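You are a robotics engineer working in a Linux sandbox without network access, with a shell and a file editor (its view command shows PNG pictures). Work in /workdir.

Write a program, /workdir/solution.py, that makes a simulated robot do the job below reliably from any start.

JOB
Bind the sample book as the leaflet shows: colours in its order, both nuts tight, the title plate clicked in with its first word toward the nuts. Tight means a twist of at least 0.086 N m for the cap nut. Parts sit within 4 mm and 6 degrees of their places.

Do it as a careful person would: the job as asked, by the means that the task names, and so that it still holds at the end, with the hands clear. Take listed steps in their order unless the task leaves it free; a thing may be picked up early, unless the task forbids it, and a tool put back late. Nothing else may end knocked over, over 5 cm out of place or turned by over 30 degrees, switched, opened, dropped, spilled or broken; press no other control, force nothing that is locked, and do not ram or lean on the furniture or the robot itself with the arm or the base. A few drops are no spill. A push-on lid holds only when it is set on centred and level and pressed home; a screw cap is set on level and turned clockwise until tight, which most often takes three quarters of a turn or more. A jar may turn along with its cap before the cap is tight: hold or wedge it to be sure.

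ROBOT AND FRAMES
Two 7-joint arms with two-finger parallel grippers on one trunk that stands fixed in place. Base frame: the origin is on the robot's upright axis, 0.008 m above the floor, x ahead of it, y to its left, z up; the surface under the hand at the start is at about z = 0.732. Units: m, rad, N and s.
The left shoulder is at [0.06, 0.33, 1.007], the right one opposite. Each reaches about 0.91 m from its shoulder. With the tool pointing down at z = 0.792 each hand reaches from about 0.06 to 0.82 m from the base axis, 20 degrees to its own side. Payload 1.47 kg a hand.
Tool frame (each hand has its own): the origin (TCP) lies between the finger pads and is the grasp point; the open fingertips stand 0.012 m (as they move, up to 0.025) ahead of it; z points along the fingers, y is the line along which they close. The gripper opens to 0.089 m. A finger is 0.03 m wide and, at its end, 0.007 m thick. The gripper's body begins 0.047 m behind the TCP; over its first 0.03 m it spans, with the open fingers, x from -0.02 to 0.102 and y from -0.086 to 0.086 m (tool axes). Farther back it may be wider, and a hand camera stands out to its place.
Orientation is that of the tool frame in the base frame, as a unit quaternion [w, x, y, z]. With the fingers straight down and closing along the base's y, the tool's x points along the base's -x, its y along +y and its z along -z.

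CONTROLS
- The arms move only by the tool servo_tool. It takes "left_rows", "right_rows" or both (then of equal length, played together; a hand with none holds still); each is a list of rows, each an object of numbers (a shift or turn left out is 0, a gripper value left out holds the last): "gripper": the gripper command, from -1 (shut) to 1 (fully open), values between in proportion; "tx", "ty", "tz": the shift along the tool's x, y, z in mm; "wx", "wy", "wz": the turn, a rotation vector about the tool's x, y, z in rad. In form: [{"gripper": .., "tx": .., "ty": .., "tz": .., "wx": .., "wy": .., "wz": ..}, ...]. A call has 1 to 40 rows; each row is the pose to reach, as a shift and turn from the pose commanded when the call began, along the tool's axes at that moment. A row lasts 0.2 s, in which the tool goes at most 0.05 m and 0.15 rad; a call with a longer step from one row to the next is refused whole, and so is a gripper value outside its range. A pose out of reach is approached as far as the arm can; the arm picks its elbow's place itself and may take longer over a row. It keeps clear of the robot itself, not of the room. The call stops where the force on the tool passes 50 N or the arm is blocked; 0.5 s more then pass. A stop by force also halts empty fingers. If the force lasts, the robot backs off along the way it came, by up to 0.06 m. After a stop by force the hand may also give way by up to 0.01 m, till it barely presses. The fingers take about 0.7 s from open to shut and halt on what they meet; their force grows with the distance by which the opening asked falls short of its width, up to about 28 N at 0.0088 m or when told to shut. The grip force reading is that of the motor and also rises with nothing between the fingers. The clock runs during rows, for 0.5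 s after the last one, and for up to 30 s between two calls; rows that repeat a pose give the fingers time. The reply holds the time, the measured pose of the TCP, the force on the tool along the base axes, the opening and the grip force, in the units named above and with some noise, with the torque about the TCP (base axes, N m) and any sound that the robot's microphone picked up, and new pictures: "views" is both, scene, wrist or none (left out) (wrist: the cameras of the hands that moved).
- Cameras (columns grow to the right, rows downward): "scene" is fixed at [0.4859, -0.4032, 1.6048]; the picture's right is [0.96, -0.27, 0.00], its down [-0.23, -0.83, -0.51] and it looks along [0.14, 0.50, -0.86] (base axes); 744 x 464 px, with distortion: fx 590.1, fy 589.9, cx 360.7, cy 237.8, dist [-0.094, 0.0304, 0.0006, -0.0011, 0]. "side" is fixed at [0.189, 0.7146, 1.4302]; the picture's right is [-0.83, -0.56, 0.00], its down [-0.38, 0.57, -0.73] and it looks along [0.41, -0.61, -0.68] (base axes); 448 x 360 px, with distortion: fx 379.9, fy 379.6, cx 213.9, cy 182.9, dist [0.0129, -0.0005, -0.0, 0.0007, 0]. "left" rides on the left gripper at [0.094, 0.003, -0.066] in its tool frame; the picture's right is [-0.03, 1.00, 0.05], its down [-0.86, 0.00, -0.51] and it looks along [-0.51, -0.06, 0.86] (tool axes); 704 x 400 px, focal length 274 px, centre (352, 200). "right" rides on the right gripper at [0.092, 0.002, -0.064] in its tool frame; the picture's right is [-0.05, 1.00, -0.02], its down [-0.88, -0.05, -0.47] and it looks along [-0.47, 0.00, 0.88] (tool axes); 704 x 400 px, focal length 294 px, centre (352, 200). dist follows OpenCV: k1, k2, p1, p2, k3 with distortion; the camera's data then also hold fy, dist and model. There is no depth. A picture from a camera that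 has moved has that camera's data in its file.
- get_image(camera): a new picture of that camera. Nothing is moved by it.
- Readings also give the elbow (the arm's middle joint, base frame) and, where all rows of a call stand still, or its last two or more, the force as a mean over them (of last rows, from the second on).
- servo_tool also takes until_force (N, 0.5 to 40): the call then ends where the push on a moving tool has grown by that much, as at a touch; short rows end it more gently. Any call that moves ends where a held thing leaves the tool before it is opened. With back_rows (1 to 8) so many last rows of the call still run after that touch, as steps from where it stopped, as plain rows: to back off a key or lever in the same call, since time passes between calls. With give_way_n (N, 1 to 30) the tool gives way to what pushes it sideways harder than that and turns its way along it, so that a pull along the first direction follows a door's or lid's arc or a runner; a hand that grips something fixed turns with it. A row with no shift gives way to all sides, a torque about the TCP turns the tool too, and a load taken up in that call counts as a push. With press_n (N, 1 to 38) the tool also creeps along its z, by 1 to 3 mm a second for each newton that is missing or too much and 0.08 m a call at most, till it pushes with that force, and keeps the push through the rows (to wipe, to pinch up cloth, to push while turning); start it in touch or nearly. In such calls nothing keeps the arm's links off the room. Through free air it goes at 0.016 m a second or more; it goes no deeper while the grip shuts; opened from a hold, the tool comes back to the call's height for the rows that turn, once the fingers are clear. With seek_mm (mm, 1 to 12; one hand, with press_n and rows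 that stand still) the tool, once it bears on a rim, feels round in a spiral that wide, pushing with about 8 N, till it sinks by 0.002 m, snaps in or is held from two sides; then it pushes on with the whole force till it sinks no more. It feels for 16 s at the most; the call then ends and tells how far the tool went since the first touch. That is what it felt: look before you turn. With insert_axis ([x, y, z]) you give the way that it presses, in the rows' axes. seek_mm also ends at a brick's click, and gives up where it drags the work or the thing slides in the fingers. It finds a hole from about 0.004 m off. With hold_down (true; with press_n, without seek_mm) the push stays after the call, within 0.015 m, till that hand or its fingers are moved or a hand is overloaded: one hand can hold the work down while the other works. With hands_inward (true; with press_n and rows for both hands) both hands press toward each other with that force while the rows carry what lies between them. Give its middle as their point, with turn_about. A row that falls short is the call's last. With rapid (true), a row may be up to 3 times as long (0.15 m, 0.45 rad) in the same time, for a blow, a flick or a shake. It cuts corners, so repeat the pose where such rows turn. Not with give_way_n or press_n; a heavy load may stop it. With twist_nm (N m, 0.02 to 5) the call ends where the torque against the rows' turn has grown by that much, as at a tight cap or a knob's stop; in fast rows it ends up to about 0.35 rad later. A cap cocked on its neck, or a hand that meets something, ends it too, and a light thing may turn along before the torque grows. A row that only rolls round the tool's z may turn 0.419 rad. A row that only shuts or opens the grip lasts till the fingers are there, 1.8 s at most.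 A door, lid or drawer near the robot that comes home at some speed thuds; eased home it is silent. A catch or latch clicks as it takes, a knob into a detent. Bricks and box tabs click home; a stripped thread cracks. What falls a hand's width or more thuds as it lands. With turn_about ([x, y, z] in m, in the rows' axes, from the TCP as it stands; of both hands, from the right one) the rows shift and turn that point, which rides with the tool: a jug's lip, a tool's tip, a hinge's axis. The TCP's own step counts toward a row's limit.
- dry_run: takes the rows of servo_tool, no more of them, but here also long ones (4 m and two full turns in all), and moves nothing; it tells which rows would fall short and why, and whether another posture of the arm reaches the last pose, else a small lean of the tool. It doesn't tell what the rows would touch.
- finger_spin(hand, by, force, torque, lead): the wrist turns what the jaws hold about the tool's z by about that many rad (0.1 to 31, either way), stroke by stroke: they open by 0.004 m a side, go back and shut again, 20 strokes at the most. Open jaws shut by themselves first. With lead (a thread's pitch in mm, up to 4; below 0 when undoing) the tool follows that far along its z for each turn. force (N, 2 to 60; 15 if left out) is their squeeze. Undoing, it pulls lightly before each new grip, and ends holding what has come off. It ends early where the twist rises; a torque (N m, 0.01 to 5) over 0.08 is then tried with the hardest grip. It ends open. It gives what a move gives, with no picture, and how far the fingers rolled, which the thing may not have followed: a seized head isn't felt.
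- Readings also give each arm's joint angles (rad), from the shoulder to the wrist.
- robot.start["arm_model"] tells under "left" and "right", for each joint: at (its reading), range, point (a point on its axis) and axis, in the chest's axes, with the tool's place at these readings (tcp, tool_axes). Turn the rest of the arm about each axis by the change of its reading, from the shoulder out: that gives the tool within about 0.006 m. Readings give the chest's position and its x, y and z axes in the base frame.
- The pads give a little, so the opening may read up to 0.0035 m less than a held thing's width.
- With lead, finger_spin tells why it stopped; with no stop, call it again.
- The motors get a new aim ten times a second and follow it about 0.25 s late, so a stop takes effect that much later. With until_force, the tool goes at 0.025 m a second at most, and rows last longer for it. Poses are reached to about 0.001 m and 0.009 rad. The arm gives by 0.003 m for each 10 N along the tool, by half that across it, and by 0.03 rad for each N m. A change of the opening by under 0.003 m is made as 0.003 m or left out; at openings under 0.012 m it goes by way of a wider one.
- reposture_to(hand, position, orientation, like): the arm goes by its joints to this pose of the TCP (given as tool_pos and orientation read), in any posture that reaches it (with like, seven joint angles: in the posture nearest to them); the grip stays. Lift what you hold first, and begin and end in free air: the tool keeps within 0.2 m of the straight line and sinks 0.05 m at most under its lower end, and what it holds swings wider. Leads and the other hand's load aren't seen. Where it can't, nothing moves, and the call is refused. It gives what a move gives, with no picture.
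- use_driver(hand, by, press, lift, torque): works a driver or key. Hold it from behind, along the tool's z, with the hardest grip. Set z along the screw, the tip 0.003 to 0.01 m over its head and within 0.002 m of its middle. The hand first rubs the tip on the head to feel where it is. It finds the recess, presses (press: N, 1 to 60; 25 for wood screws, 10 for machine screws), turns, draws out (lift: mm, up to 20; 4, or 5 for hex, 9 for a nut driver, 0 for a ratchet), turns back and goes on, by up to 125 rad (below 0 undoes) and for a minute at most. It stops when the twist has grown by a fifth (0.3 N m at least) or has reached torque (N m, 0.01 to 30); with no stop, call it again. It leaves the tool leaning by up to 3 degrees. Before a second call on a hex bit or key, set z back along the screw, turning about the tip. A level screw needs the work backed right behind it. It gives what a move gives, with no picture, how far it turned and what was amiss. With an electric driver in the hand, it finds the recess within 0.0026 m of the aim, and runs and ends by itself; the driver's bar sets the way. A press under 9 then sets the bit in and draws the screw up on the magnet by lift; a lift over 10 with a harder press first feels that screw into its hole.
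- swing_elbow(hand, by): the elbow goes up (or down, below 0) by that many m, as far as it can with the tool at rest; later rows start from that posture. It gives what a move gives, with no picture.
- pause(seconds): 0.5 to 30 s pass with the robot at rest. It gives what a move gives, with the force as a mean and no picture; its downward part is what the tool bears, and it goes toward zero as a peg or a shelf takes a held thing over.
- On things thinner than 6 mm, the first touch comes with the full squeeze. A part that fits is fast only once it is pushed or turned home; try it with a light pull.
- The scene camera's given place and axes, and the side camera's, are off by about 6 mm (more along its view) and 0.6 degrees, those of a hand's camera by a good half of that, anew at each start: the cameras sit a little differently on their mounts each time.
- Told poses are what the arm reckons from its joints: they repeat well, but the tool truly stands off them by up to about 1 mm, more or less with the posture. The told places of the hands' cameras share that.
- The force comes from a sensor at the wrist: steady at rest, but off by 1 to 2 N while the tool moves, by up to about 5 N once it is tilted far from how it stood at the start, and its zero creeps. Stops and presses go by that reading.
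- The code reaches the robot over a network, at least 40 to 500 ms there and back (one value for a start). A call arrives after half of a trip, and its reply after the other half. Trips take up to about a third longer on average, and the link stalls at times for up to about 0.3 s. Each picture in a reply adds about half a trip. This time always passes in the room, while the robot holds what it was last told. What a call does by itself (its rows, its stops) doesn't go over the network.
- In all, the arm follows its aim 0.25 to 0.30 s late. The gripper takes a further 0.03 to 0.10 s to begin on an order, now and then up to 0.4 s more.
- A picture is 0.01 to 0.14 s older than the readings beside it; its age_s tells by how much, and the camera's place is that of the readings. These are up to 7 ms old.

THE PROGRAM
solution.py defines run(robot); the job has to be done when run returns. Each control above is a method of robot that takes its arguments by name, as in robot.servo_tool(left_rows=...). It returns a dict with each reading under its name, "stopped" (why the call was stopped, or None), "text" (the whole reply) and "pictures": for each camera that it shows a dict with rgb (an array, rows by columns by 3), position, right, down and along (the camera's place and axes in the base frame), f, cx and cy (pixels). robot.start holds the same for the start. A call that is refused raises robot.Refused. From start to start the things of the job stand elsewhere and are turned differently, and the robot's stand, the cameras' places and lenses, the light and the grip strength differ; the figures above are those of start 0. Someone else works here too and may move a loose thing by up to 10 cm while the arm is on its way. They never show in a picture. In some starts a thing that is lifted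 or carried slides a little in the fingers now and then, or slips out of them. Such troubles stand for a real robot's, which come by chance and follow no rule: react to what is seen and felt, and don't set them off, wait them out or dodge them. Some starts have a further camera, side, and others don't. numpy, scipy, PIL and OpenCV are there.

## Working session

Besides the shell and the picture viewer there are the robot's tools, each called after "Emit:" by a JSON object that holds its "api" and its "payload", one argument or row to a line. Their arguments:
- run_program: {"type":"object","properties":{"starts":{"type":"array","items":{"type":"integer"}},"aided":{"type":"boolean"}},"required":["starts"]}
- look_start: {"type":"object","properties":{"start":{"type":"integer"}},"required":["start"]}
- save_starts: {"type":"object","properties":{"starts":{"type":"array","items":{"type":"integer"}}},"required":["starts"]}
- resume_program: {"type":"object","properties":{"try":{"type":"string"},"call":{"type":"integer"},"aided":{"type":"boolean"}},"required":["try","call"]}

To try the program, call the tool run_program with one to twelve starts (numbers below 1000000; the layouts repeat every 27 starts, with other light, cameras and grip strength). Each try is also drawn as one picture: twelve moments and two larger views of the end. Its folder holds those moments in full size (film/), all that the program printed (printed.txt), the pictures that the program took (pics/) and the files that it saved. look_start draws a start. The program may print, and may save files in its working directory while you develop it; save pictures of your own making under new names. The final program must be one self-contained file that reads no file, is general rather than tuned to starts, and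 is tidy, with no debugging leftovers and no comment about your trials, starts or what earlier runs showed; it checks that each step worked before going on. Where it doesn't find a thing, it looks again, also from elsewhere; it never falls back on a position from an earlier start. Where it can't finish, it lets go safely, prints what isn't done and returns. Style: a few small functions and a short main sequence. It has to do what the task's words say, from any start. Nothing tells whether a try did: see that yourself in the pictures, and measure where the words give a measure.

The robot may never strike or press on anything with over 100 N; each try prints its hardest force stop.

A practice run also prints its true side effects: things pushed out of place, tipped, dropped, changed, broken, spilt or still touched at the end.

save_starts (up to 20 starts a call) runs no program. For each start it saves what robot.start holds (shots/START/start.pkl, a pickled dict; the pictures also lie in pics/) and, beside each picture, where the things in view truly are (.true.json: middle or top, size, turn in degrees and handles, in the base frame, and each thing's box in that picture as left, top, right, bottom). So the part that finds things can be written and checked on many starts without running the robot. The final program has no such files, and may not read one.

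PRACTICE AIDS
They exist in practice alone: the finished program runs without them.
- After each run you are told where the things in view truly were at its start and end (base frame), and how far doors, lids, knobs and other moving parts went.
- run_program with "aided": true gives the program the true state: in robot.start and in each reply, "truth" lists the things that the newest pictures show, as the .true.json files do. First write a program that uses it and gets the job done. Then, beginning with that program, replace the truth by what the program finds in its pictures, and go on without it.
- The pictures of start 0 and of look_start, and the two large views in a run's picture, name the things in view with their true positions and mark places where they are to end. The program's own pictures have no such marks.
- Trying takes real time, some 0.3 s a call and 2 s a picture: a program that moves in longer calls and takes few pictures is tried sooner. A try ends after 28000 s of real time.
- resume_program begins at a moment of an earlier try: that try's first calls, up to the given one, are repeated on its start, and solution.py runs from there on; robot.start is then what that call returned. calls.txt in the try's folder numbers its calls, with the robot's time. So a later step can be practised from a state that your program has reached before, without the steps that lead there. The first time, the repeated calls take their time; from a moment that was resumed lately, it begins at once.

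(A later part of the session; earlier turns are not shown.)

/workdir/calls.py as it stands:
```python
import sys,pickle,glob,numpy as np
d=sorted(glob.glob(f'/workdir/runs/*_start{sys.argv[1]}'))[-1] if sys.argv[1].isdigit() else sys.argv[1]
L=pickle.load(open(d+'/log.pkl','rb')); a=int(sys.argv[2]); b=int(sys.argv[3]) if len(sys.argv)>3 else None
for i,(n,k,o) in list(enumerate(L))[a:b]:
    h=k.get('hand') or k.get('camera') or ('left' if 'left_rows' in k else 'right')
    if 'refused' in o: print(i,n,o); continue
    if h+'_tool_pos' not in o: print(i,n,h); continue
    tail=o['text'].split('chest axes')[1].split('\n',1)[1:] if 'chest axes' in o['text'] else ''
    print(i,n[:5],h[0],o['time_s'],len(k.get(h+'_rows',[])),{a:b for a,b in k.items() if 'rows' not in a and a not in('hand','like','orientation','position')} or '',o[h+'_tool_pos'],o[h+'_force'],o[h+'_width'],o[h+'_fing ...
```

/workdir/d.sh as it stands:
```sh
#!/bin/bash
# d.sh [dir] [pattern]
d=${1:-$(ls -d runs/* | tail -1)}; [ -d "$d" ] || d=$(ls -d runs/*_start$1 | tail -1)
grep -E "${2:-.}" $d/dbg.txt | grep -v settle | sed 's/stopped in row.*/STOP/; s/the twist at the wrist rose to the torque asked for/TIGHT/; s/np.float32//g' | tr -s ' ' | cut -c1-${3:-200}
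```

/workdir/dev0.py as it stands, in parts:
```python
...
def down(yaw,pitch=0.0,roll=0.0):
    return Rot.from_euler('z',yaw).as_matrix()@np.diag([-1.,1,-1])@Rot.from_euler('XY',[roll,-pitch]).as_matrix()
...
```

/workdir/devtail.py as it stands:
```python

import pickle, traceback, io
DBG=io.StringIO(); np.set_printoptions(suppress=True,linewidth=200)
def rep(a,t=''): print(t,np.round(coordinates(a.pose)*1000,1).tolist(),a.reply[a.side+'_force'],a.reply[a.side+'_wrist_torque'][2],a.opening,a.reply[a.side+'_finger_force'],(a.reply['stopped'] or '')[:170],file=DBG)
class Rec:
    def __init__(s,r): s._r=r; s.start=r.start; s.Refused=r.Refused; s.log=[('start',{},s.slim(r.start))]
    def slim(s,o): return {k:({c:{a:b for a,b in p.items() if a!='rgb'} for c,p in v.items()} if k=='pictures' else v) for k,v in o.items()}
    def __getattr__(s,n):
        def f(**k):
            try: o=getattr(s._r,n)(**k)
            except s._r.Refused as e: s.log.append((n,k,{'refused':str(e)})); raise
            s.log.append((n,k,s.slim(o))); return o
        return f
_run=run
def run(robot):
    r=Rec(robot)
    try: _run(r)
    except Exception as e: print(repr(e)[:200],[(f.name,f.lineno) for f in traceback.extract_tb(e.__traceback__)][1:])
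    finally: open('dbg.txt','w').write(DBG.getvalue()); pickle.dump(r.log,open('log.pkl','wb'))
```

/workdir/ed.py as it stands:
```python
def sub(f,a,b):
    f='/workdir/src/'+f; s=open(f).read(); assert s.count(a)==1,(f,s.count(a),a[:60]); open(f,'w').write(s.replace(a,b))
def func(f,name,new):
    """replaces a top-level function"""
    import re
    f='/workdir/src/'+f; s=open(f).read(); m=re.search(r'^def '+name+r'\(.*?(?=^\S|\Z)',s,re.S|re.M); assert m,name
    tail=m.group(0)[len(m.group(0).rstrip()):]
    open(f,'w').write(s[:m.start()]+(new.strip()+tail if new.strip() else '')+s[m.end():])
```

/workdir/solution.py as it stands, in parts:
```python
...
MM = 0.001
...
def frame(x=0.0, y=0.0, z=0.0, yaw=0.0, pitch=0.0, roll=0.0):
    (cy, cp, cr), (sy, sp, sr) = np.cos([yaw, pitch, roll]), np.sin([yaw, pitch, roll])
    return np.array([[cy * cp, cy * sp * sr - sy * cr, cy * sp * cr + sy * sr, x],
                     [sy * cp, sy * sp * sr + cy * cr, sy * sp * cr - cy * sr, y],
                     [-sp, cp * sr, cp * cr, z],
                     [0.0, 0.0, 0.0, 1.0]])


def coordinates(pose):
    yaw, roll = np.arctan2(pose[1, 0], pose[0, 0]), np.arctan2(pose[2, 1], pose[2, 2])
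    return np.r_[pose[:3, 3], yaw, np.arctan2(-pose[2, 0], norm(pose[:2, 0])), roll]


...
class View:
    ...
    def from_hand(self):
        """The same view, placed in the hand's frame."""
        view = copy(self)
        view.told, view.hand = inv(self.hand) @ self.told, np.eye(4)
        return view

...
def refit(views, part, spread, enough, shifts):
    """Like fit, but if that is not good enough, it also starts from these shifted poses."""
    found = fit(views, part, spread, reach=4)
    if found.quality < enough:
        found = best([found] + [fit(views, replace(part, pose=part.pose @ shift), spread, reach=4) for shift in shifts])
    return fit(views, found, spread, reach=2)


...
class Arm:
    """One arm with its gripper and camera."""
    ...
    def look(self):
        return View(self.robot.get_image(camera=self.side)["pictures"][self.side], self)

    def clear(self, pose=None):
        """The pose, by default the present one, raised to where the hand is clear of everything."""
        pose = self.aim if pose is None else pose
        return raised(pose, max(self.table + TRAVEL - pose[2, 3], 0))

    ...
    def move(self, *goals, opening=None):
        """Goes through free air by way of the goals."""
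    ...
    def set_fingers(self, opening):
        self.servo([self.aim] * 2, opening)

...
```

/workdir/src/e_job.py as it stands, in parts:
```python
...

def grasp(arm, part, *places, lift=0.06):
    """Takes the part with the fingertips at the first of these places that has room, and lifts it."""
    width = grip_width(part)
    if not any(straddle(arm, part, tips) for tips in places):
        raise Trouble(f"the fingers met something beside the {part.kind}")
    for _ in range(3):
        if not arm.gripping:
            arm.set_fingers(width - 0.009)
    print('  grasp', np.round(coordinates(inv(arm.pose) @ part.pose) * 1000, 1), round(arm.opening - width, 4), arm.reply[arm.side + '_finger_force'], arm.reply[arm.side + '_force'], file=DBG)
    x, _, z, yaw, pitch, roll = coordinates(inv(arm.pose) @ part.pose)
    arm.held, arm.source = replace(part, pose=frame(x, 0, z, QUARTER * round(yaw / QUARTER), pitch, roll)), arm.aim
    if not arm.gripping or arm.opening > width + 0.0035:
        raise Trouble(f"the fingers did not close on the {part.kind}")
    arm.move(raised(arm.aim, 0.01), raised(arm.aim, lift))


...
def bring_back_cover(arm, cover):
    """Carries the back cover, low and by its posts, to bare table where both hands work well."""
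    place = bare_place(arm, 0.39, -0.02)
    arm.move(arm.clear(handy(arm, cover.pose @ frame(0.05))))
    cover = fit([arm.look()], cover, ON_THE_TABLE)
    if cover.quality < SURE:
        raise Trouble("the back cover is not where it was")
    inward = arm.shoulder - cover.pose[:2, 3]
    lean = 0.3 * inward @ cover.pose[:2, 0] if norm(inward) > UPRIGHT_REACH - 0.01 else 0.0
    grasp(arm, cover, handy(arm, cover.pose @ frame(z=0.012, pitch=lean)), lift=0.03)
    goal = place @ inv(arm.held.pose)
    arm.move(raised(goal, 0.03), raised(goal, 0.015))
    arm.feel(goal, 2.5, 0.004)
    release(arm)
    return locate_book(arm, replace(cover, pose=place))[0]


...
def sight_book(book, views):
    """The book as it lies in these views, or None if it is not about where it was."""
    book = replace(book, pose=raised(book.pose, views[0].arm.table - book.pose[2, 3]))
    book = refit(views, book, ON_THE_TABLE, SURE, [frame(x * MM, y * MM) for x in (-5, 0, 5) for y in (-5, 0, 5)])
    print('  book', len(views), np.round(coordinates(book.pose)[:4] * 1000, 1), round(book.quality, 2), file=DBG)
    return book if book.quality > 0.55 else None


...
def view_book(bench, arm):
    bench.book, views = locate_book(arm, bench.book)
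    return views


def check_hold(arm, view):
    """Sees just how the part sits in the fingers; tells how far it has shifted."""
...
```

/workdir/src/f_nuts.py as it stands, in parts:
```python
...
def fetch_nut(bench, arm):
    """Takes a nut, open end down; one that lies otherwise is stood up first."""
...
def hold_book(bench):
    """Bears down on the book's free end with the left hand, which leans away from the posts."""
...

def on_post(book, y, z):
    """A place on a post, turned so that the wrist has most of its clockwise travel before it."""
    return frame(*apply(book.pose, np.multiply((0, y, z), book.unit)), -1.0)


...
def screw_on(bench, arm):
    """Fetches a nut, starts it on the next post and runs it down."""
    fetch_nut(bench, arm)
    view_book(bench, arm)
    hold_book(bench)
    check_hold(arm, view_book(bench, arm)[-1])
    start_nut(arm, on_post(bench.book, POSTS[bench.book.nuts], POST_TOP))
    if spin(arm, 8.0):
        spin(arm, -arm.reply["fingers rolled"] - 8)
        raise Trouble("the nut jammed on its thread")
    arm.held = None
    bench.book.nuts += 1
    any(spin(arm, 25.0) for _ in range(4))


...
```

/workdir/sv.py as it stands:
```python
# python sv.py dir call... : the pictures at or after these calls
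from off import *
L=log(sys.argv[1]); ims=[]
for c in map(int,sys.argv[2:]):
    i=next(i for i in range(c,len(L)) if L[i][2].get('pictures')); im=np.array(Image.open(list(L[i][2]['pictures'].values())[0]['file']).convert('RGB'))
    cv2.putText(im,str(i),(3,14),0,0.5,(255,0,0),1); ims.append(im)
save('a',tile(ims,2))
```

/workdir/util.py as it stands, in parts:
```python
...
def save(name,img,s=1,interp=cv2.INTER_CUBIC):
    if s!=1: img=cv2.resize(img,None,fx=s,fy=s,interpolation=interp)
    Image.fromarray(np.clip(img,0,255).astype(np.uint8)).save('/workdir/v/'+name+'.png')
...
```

```bash
cd /workdir && python - <<'E'
from ed import *
sub('e_job.py','def grasp(arm, part, *places, lift=0.06):','def grasp(arm, part, *places, squeeze=0.009, lift=0.06):')
sub('e_job.py','arm.set_fingers(width - 0.009)','arm.set_fingers(width - squeeze)')
sub('e_job.py','pitch=lean)), lift=0.03)','pitch=lean)), squeeze=0.0068, lift=0.03)')
sub('f_nuts.py','''    """Fetches a nut, starts it on the next post and runs it down."""
    fetch_nut(bench, arm)
    view_book(bench, arm)
    hold_book(bench)
    check_hold(arm, view_book(bench, arm)[-1])
''','''    """Fetches a nut by the shortest way, starts it on the next post and runs it down."""
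    view_book(bench, arm)
    fetch_nut(bench, arm)
    glance_at_book(bench, arm)
    hold_book(bench)
    check_hold(arm, glance_at_book(bench, arm))
''')
sub('f_nuts.py','def on_post(','''def glance_at_book(bench, arm):
    """A view of the book from its far side; only if that shows it shifted is it located anew."""
    arm.move(arm.clear(bench.book.pose @ frame(-0.04, -0.07, yaw=np.pi)))
    view = arm.look()
    book = sight_book(bench.book, [view])
    in_place = book and norm((book.pose - bench.book.pose)[:3, 3]) < 1.3 * MM
    return view if in_place else view_book(bench, arm)[-1]


def on_post(''')
E
cat > t1.py <<'E'

_plan=plan; _feel=Arm.feel
def feel(arm,*a,**k):
    if arm.held and arm.held.kind=='back cover':
        p=arm.held; v=arm.look().from_hand(); pv=frame(z=0.03)
        p=refit([v],p,(.003,.002,.003,.05,.1,.03),0.8,[pv@frame(pitch=t)@inv(pv) for t in (.1,.2,.3)]); print('droop',np.round(coordinates(inv(arm.held.pose)@p.pose)*1000,1),round(p.quality,2),arm.opening,arm.reply['left_finger_force'],file=DBG)
    return _feel(arm,*a,**k)
Arm.feel=feel
def plan(l,r): return _plan(l,r)[:2]
E
cat src/*.py t1.py devtail.py > solution.py; for s in 112 120; do ./d.sh runs/040_start$s . 110 | grep -B7 -E "!! leaf"; done;  ./d.sh runs/040_start114 calib; grep -h calib runs/040*/dbg.txt | sed -E 's/.*calib (.).*\] [0-9.]+ ([0-9.]+) \[.*/\1\2/' | sort | tr '\n' ' '
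```

```text
found leaf 1 [0.5445 0.3825 0.7674] 87.3 0.98
 grasp [-44.1 -1. -19. -3.7 2.8 -0.1] -0.0001 27.5 [0.0, 0.0, 0.2]
 book 2 [ 392.2 -16.8 750.6 1581.9] 0.85
 held [-44.2 0.1 -18.6 -2.5 12.5 1.9] 0.6
 held [-44.5 0.4 -18.8 -3.5 15.6 2.6] 0.61
 caught 7.3
 held [-41. -0. -25. -0.4 -78.2 2.9] 0.57
!! leaf 2: the leaf did not go over the posts 184
 book 2 [ 389.7 -19.8 738.1 1566.2] 0.9
 held [-41.4 0.4 -18.4 -3.7 -11.3 -5.2] 0.88
 held [-42. 0.3 -16.7 -1.8 97.4 -4.9] 0.67
 held [-39.7 -0.3 -20.7 3.8 22.7 -7.6] 0.71
 held [-40. -0.3 -19.3 5.7 30. -7.4] 0.82
 held [-39.3 -0.4 -18.8 4.2 67.6 -9.4] 0.71
 thread leaf 0.0414 [0.2, 0.2, -0.8] 221.3
!! leaf 1: the leaf sticks on the posts 103
calib left 0.7485 [-2.4 0.7 -0.7 6.4 -2.7 0.9] 1.0441 0.48 [0.61 0.0642 0.7485]
calib left 0.7484 [-5.8 -1.2 -1.4 4.7 -2.7 0.8] 1.0416 0.9 [0.6138 0.0662 0.7484]
calib right 0.7474 [-3.2 3.5 2.2 -2.5 -5.1 0.9] 1.043 0.87 [0.3907 0.0363 0.7474]
l0.48 l0.86 l0.87 l0.87 l0.87 l0.88 l0.88 l0.88 l0.89 l0.89 l0.89 l0.9 l0.9 l0.9 l0.9 l0.9 l0.9 r0.85 r0.86 r0.87 r0.87 r0.88 r0.88 r0.88 r0.89 r0.89 r0.89 r0.89 
```

Emit:
{"api": "run_program", "payload": {
  "starts": [117,112,42,133]
}}

```text
start 117: the program ran to its end; ended at 138 s after 71 calls; force stops 0; side effects: none; picture: runs/041_start117/film.png
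truly, at the start (base frame, m): back cover middle [0.592, 0.166, 0.764], turned -137.0 degrees; green sample leaf middle [0.757, 0.35, 0.76], turned 98.0 degrees; spacer middle [0.668, 0.025, 0.757], turned 96.0 degrees; red sample leaf middle [0.61, 0.506, 0.76], turned 91.0 degrees; spacer middle [0.745, -0.145, 0.757], turned 87.0 degrees; blue sample leaf middle [0.607, 0.358, 0.76], turned 87.0 degrees; spacer middle [0.667, -0.079, 0.757], turned 61.0 degrees; yellow sample leaf middle [0.689, 0.506, 0.76], turned -95.0 degrees; spacer middle [0.664, -0.141, 0.757], turned 83.0 degrees; purple sample leaf middle [0.53, 0.51, 0.76], turned -85.0 degrees; spacer middle [0.75, 0.027, 0.757], turned 105.0 degrees; orange sample leaf middle [0.528, 0.353, 0.76], turned 87.0 degrees; spacer middle [0.756, -0.032, 0.757], turned -84.0 degrees; black sample leaf middle [0.685, 0.355, 0.76], turned 98.0 degrees; spacer middle [0.752, -0.085, 0.757], turned -106.0 degrees; front cover middle [0.769, 0.509, 0.76], turned -105.0 degrees
truly, at the end (base frame, m): back cover middle [0.397, 0.031, 0.764], turned 83.0 degrees; green sample leaf middle [0.757, 0.35, 0.76], turned 98.0 degrees; spacer middle [0.673, -0.001, 0.757], turned 104.0 degrees; red sample leaf middle [0.61, 0.506, 0.76], turned 91.0 degrees; spacer middle [0.773, -0.159, 0.757], turned 95.0 degrees; blue sample leaf middle [0.607, 0.358, 0.76], turned 87.0 degrees; spacer middle [0.687, -0.104, 0.757], turned 69.0 degrees; yellow sample leaf middle [0.689, 0.506, 0.76], turned -95.0 degrees; spacer middle [0.692, -0.165, 0.757], turned 90.0 degrees; purple sample leaf middle [0.53, 0.51, 0.76], turned -85.0 degrees; spacer middle [0.755, 0.012, 0.757], turned 113.0 degrees; orange sample leaf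 middle [0.528, 0.353, 0.76], turned 87.0 degrees; spacer middle [0.768, -0.046, 0.757], turned -75.0 degrees; black sample leaf middle [0.685, 0.355, 0.76], turned 98.0 degrees; spacer middle [0.772, -0.099, 0.757], turned -98.0 degrees; front cover middle [0.769, 0.509, 0.76], turned -105.0 degrees
back cover: the left arm fell short (stopped in row 2 (left hand): the held thing left the tool; the commanded pose is now the measured one)
The book is bound.

start 112: the program ran to its end; ended at 167 s after 79 calls; force stops 0; side effects: none; picture: runs/041_start112/film.png
truly, at the start (base frame, m): back cover middle [0.671, 0.022, 0.777], turned 63.0 degrees; green sample leaf middle [0.813, 0.2, 0.77], turned 89.0 degrees; spacer middle [0.707, -0.115, 0.768], turned 74.0 degrees; red sample leaf middle [0.614, 0.384, 0.77], turned 86.0 degrees; spacer middle [0.743, -0.29, 0.768], turned -90.0 degrees; blue sample leaf middle [0.743, 0.206, 0.77], turned 85.0 degrees; spacer middle [0.676, -0.218, 0.768], turned -127.0 degrees; yellow sample leaf middle [0.672, 0.21, 0.77], turned -97.0 degrees; spacer middle [0.663, -0.266, 0.768], turned -108.0 degrees; purple sample leaf middle [0.685, 0.379, 0.77], turned 87.0 degrees; spacer middle [0.789, -0.141, 0.768], turned 71.0 degrees; orange sample leaf middle [0.757, 0.372, 0.77], turned 85.0 degrees; spacer middle [0.779, -0.194, 0.768], turned 36.0 degrees; black sample leaf middle [0.825, 0.363, 0.77], turned -94.0 degrees; spacer middle [0.757, -0.247, 0.768], turned 66.0 degrees; front cover middle [0.602, 0.214, 0.771], turned 84.0 degrees
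truly, at the end (base frame, m): back cover middle [0.394, 0.036, 0.777], turned 86.0 degrees; green sample leaf middle [0.813, 0.2, 0.77], turned 89.0 degrees; spacer middle [0.707, -0.115, 0.768], turned 74.0 degrees; red sample leaf middle [0.614, 0.384, 0.77], turned 86.0 degrees; spacer middle [0.743, -0.29, 0.768], turned -90.0 degrees; blue sample leaf middle [0.743, 0.206, 0.77], turned 85.0 degrees; spacer middle [0.676, -0.218, 0.768], turned -127.0 degrees; yellow sample leaf middle [0.672, 0.21, 0.77], turned -97.0 degrees; spacer middle [0.663, -0.266, 0.768], turned -108.0 degrees; purple sample leaf middle [0.685, 0.379, 0.77], turned 87.0 degrees; spacer middle [0.789, -0.141, 0.768], turned 71.0 degrees; orange sample leaf middle [0.757, 0.372, 0.77], turned 85.0 degrees; spacer middle [0.779, -0.194, 0.768], turned 36.0 degrees; black sample leaf middle [0.825, 0.363, 0.77], turned -94.0 degrees; spacer middle [0.757, -0.247, 0.768], turned 66.0 degrees; front cover middle [0.602, 0.214, 0.771], turned 84.0 degrees
back cover: the left arm fell short (stopped in row 3 (left hand): the held thing left the tool; the commanded pose is now the measured one)
The book is bound.

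start 42: the program ran to its end; ended at 84 s after 43 calls; force stops 0; side effects: none; picture: runs/041_start42/film.png
truly, at the start (base frame, m): back cover middle [0.61, 0.092, 0.771], turned 83.0 degrees; green sample leaf middle [0.554, 0.298, 0.765], turned 91.0 degrees; spacer middle [0.74, -0.206, 0.763], turned 103.0 degrees; red sample leaf middle [0.766, 0.279, 0.765], turned 89.0 degrees; spacer middle [0.655, -0.101, 0.763], turned 74.0 degrees; blue sample leaf middle [0.627, 0.291, 0.765], turned -89.0 degrees; spacer middle [0.657, -0.156, 0.763], turned -100.0 degrees; yellow sample leaf middle [0.78, 0.444, 0.765], turned -100.0 degrees; spacer middle [0.66, -0.204, 0.763], turned 112.0 degrees; purple sample leaf middle [0.696, 0.288, 0.765], turned 92.0 degrees; spacer middle [0.731, -0.043, 0.763], turned 79.0 degrees; orange sample leaf middle [0.562, 0.458, 0.765], turned 85.0 degrees; spacer middle [0.733, -0.099, 0.763], turned 110.0 degrees; black sample leaf middle [0.704, 0.45, 0.765], turned 89.0 degrees; spacer middle [0.732, -0.15, 0.763], turned 90.0 degrees; front cover middle [0.633, 0.455, 0.766], turned -89.0 degrees
truly, at the end (base frame, m): back cover middle [0.39, 0.033, 0.771], turned 90.0 degrees; green sample leaf middle [0.554, 0.298, 0.765], turned 91.0 degrees; spacer middle [0.74, -0.206, 0.763], turned 103.0 degrees; red sample leaf middle [0.766, 0.279, 0.765], turned 89.0 degrees; spacer middle [0.655, -0.101, 0.763], turned 74.0 degrees; blue sample leaf middle [0.627, 0.291, 0.765], turned -89.0 degrees; spacer middle [0.657, -0.156, 0.763], turned -100.0 degrees; yellow sample leaf middle [0.78, 0.444, 0.765], turned -100.0 degrees; spacer middle [0.66, -0.204, 0.763], turned 112.0 degrees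; purple sample leaf middle [0.696, 0.288, 0.765], turned 92.0 degrees; spacer middle [0.731, -0.043, 0.763], turned 79.0 degrees; orange sample leaf middle [0.562, 0.458, 0.765], turned 85.0 degrees; spacer middle [0.733, -0.099, 0.763], turned 110.0 degrees; black sample leaf middle [0.704, 0.45, 0.765], turned 89.0 degrees; spacer middle [0.732, -0.15, 0.763], turned 90.0 degrees; front cover middle [0.633, 0.455, 0.766], turned -89.0 degrees
The book is bound.

start 133: the program ran to its end; ended at 96 s after 44 calls; force stops 0; side effects: none; picture: runs/041_start133/film.png
truly, at the start (base frame, m): back cover middle [0.672, 0.038, 0.769], turned 166.0 degrees; green sample leaf middle [0.723, 0.264, 0.764], turned 68.0 degrees; spacer middle [0.675, -0.072, 0.761], turned -76.0 degrees; red sample leaf middle [0.852, 0.385, 0.764], turned -94.0 degrees; spacer middle [0.666, -0.127, 0.761], turned 86.0 degrees; blue sample leaf middle [0.689, 0.429, 0.764], turned -89.0 degrees; spacer middle [0.73, -0.247, 0.761], turned -108.0 degrees; yellow sample leaf middle [0.572, 0.309, 0.764], turned 68.0 degrees; spacer middle [0.751, -0.082, 0.761], turned -91.0 degrees; purple sample leaf middle [0.776, 0.406, 0.764], turned 84.0 degrees; spacer middle [0.744, -0.19, 0.761], turned 104.0 degrees; orange sample leaf middle [0.649, 0.284, 0.764], turned 71.0 degrees; spacer middle [0.743, -0.141, 0.761], turned 83.0 degrees; black sample leaf middle [0.798, 0.235, 0.764], turned 81.0 degrees; spacer middle [0.662, -0.176, 0.761], turned -131.0 degrees; front cover middle [0.62, 0.454, 0.764], turned 89.0 degrees
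truly, at the end (base frame, m): back cover middle [0.391, 0.032, 0.769], turned 89.0 degrees; green sample leaf middle [0.723, 0.264, 0.764], turned 68.0 degrees; spacer middle [0.675, -0.072, 0.761], turned -76.0 degrees; red sample leaf middle [0.852, 0.385, 0.764], turned -94.0 degrees; spacer middle [0.666, -0.127, 0.761], turned 86.0 degrees; blue sample leaf middle [0.689, 0.429, 0.764], turned -89.0 degrees; spacer middle [0.73, -0.247, 0.761], turned -108.0 degrees; yellow sample leaf middle [0.572, 0.309, 0.764], turned 68.0 degrees; spacer middle [0.751, -0.082, 0.761], turned -91.0 degrees; purple sample leaf middle [0.776, 0.406, 0.764], turned 84.0 degrees; spacer middle [0.744, -0.19, 0.761], turned 104.0 degrees; orange sample leaf middle [0.649, 0.284, 0.764], turned 71.0 degrees; spacer middle [0.743, -0.141, 0.761], turned 83.0 degrees; black sample leaf middle [0.798, 0.235, 0.764], turned 81.0 degrees; spacer middle [0.662, -0.176, 0.761], turned -131.0 degrees; front cover middle [0.62, 0.454, 0.764], turned 89.0 degrees
The book is bound.
```

```bash
cd /workdir && for s in 117 112 42 133; do ./d.sh runs/041_start$s "grasp|droop|!!" 100; done; cat > c.sh <<'E'
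#!/bin/bash
python /workdir/calls.py $1 $2 $3 ${4:-0} | sed -E 's/stopped in row ([0-9]+) \((left|right) hand\): the held thing.*/LEFT@\1/; s/stopped in row ([0-9]+).*force.*/F@\1/; s/servo//; s/.until_force.://' | tr -s ' ' | cut -c1-130
E
chmod +x c.sh; ./c.sh runs/041_start117 29 36; ./c.sh runs/041_start117 57 65; ./c.sh runs/041_start112 33 39; python sv.py runs/041_start117 27 60; cp v/a.png v/b.png;  python sv.py runs/041_start112 31 68; python -c "
from PIL import Image; import numpy as np
Image.fromarray(np.vstack([np.array(Image.open('v/%s.png'%n)) for n in 'ba'])).resize((1126,640)).save('v/a.png')"
```

```text
 grasp [ 1.1 -0.2 -35. 3140. 5.6 2.2] -0.0077 19.7 [-0.5, -0.1, 1.5]
!! back cover: the left arm fell short (STOP
droop [ -0.3 0. -2.7 -2.1 -78. -13.7] 0.22 0.032 1.8
 grasp [ -0.2 0.4 -36.3 3141.4 1.9 0.7] -0.0065 3.3 [-0.3, -0.2, 0.6]
droop [-2.1 -0.3 1. 2.6 92.2 -5.4] 0.24 0.0308 2.8
 grasp [ -0.2 -0.1 -35.3 0.8 0.4 -4.5] -0.0058 7.3 [0.1, -0.1, 0.3]
!! back cover: the left arm fell short (STOP
droop [ -9.2 0.1 2.6 9.2 307.8 13. ] 0.24 0.0344 1.9
 grasp [ -0.2 -0. -35.1 0.8 1.1 -1.7] -0.0058 2.2 [-0.1, -0.2, -0.2]
droop [ -4.1 0. 1.7 22.1 117.1 8.3] 0.56 0.0348 1.8
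 grasp [ -0.1 0.2 -36.4 -1.8 -3. -2.6] -0.0066 2.9 [-0.3, 0.2, 0.6]
droop [ -2.5 -0.1 0.8 -8.7 136.4 -0.1] 0.67 0.0321 2.8
 grasp [ 2.4 0.4 -36.3 -2. -214.3 -2.2] -0.0056 2.8 [-0.5, -0.1, 0.7]
droop [ -2.6 0.1 0.1 -10.1 33.1 9.1] 0.53 0.0331 2.1
29 l 60.1 6 { 2.5} [0.6284, 0.1997, 0.7744] [-0.1, -0.1, 0.3] 0.0452 0.0 
30 l 61.3 2 [0.6283, 0.1996, 0.7747] [-0.5, -0.1, 1.5] 0.03 19.7 
31 l 62.2 4 [0.6283, 0.2001, 0.7949] [-0.3, 0.2, -0.4] 0.032 3.1 LEFT@2
32 l 64.2 7 [0.629, 0.2004, 0.801] [0.0, 0.1, 0.0] 0.032 1.8 
33 get_image left
34 l 66.4 7 { 2.5} [0.6289, 0.2002, 0.7812] [0.0, 0.0, -0.1] 0.032 2.4 F@7
35 l 67.6 2 [0.6289, 0.2002, 0.7812] [-0.1, 0.0, 0.1] 0.0464 0.1 
57 get_image left
58 l 111.2 8 [0.6301, 0.2004, 0.7907] [-0.2, -0.1, 0.3] 0.0448 0.1 
59 l 113.0 6 { 2.5} [0.6303, 0.2004, 0.7756] [-0.3, -0.2, 0.2] 0.0448 0.0 
60 l 114.9 2 [0.6303, 0.2004, 0.776] [-0.3, -0.2, 0.6] 0.0312 3.3 
61 l 116.3 4 [0.6295, 0.2007, 0.8055] [-0.3, -0.2, -0.2] 0.0308 2.7 
62 l 123.1 31 [0.39, -0.0195, 0.7907] [-0.2, -0.4, 0.1] 0.0308 2.8 
63 get_image left
64 l 124.8 4 { 2.5} [0.3901, -0.0202, 0.7761] [0.0, -0.1, 1.3] 0.0308 2.1 
33 l 77.2 6 { 2.5} [0.6467, -0.0264, 0.7864] [0.1, 0.0, 0.0] 0.0488 0.0 
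34 l 78.9 2 [0.6462, -0.0263, 0.7857] [0.1, -0.1, 0.3] 0.0348 7.3 LEFT@2
35 l 80.1 4 [0.6467, -0.0261, 0.8153] [-0.1, 0.0, -0.5] 0.0344 2.3 LEFT@3
36 l 82.1 7 [0.6462, -0.0264, 0.8111] [0.1, 0.0, -0.4] 0.0344 1.9 
37 get_image left
38 l 83.8 7 { 2.5} [0.6465, -0.0265, 0.8026] [0.0, 0.0, 0.3] 0.0344 2.5 F@4
```

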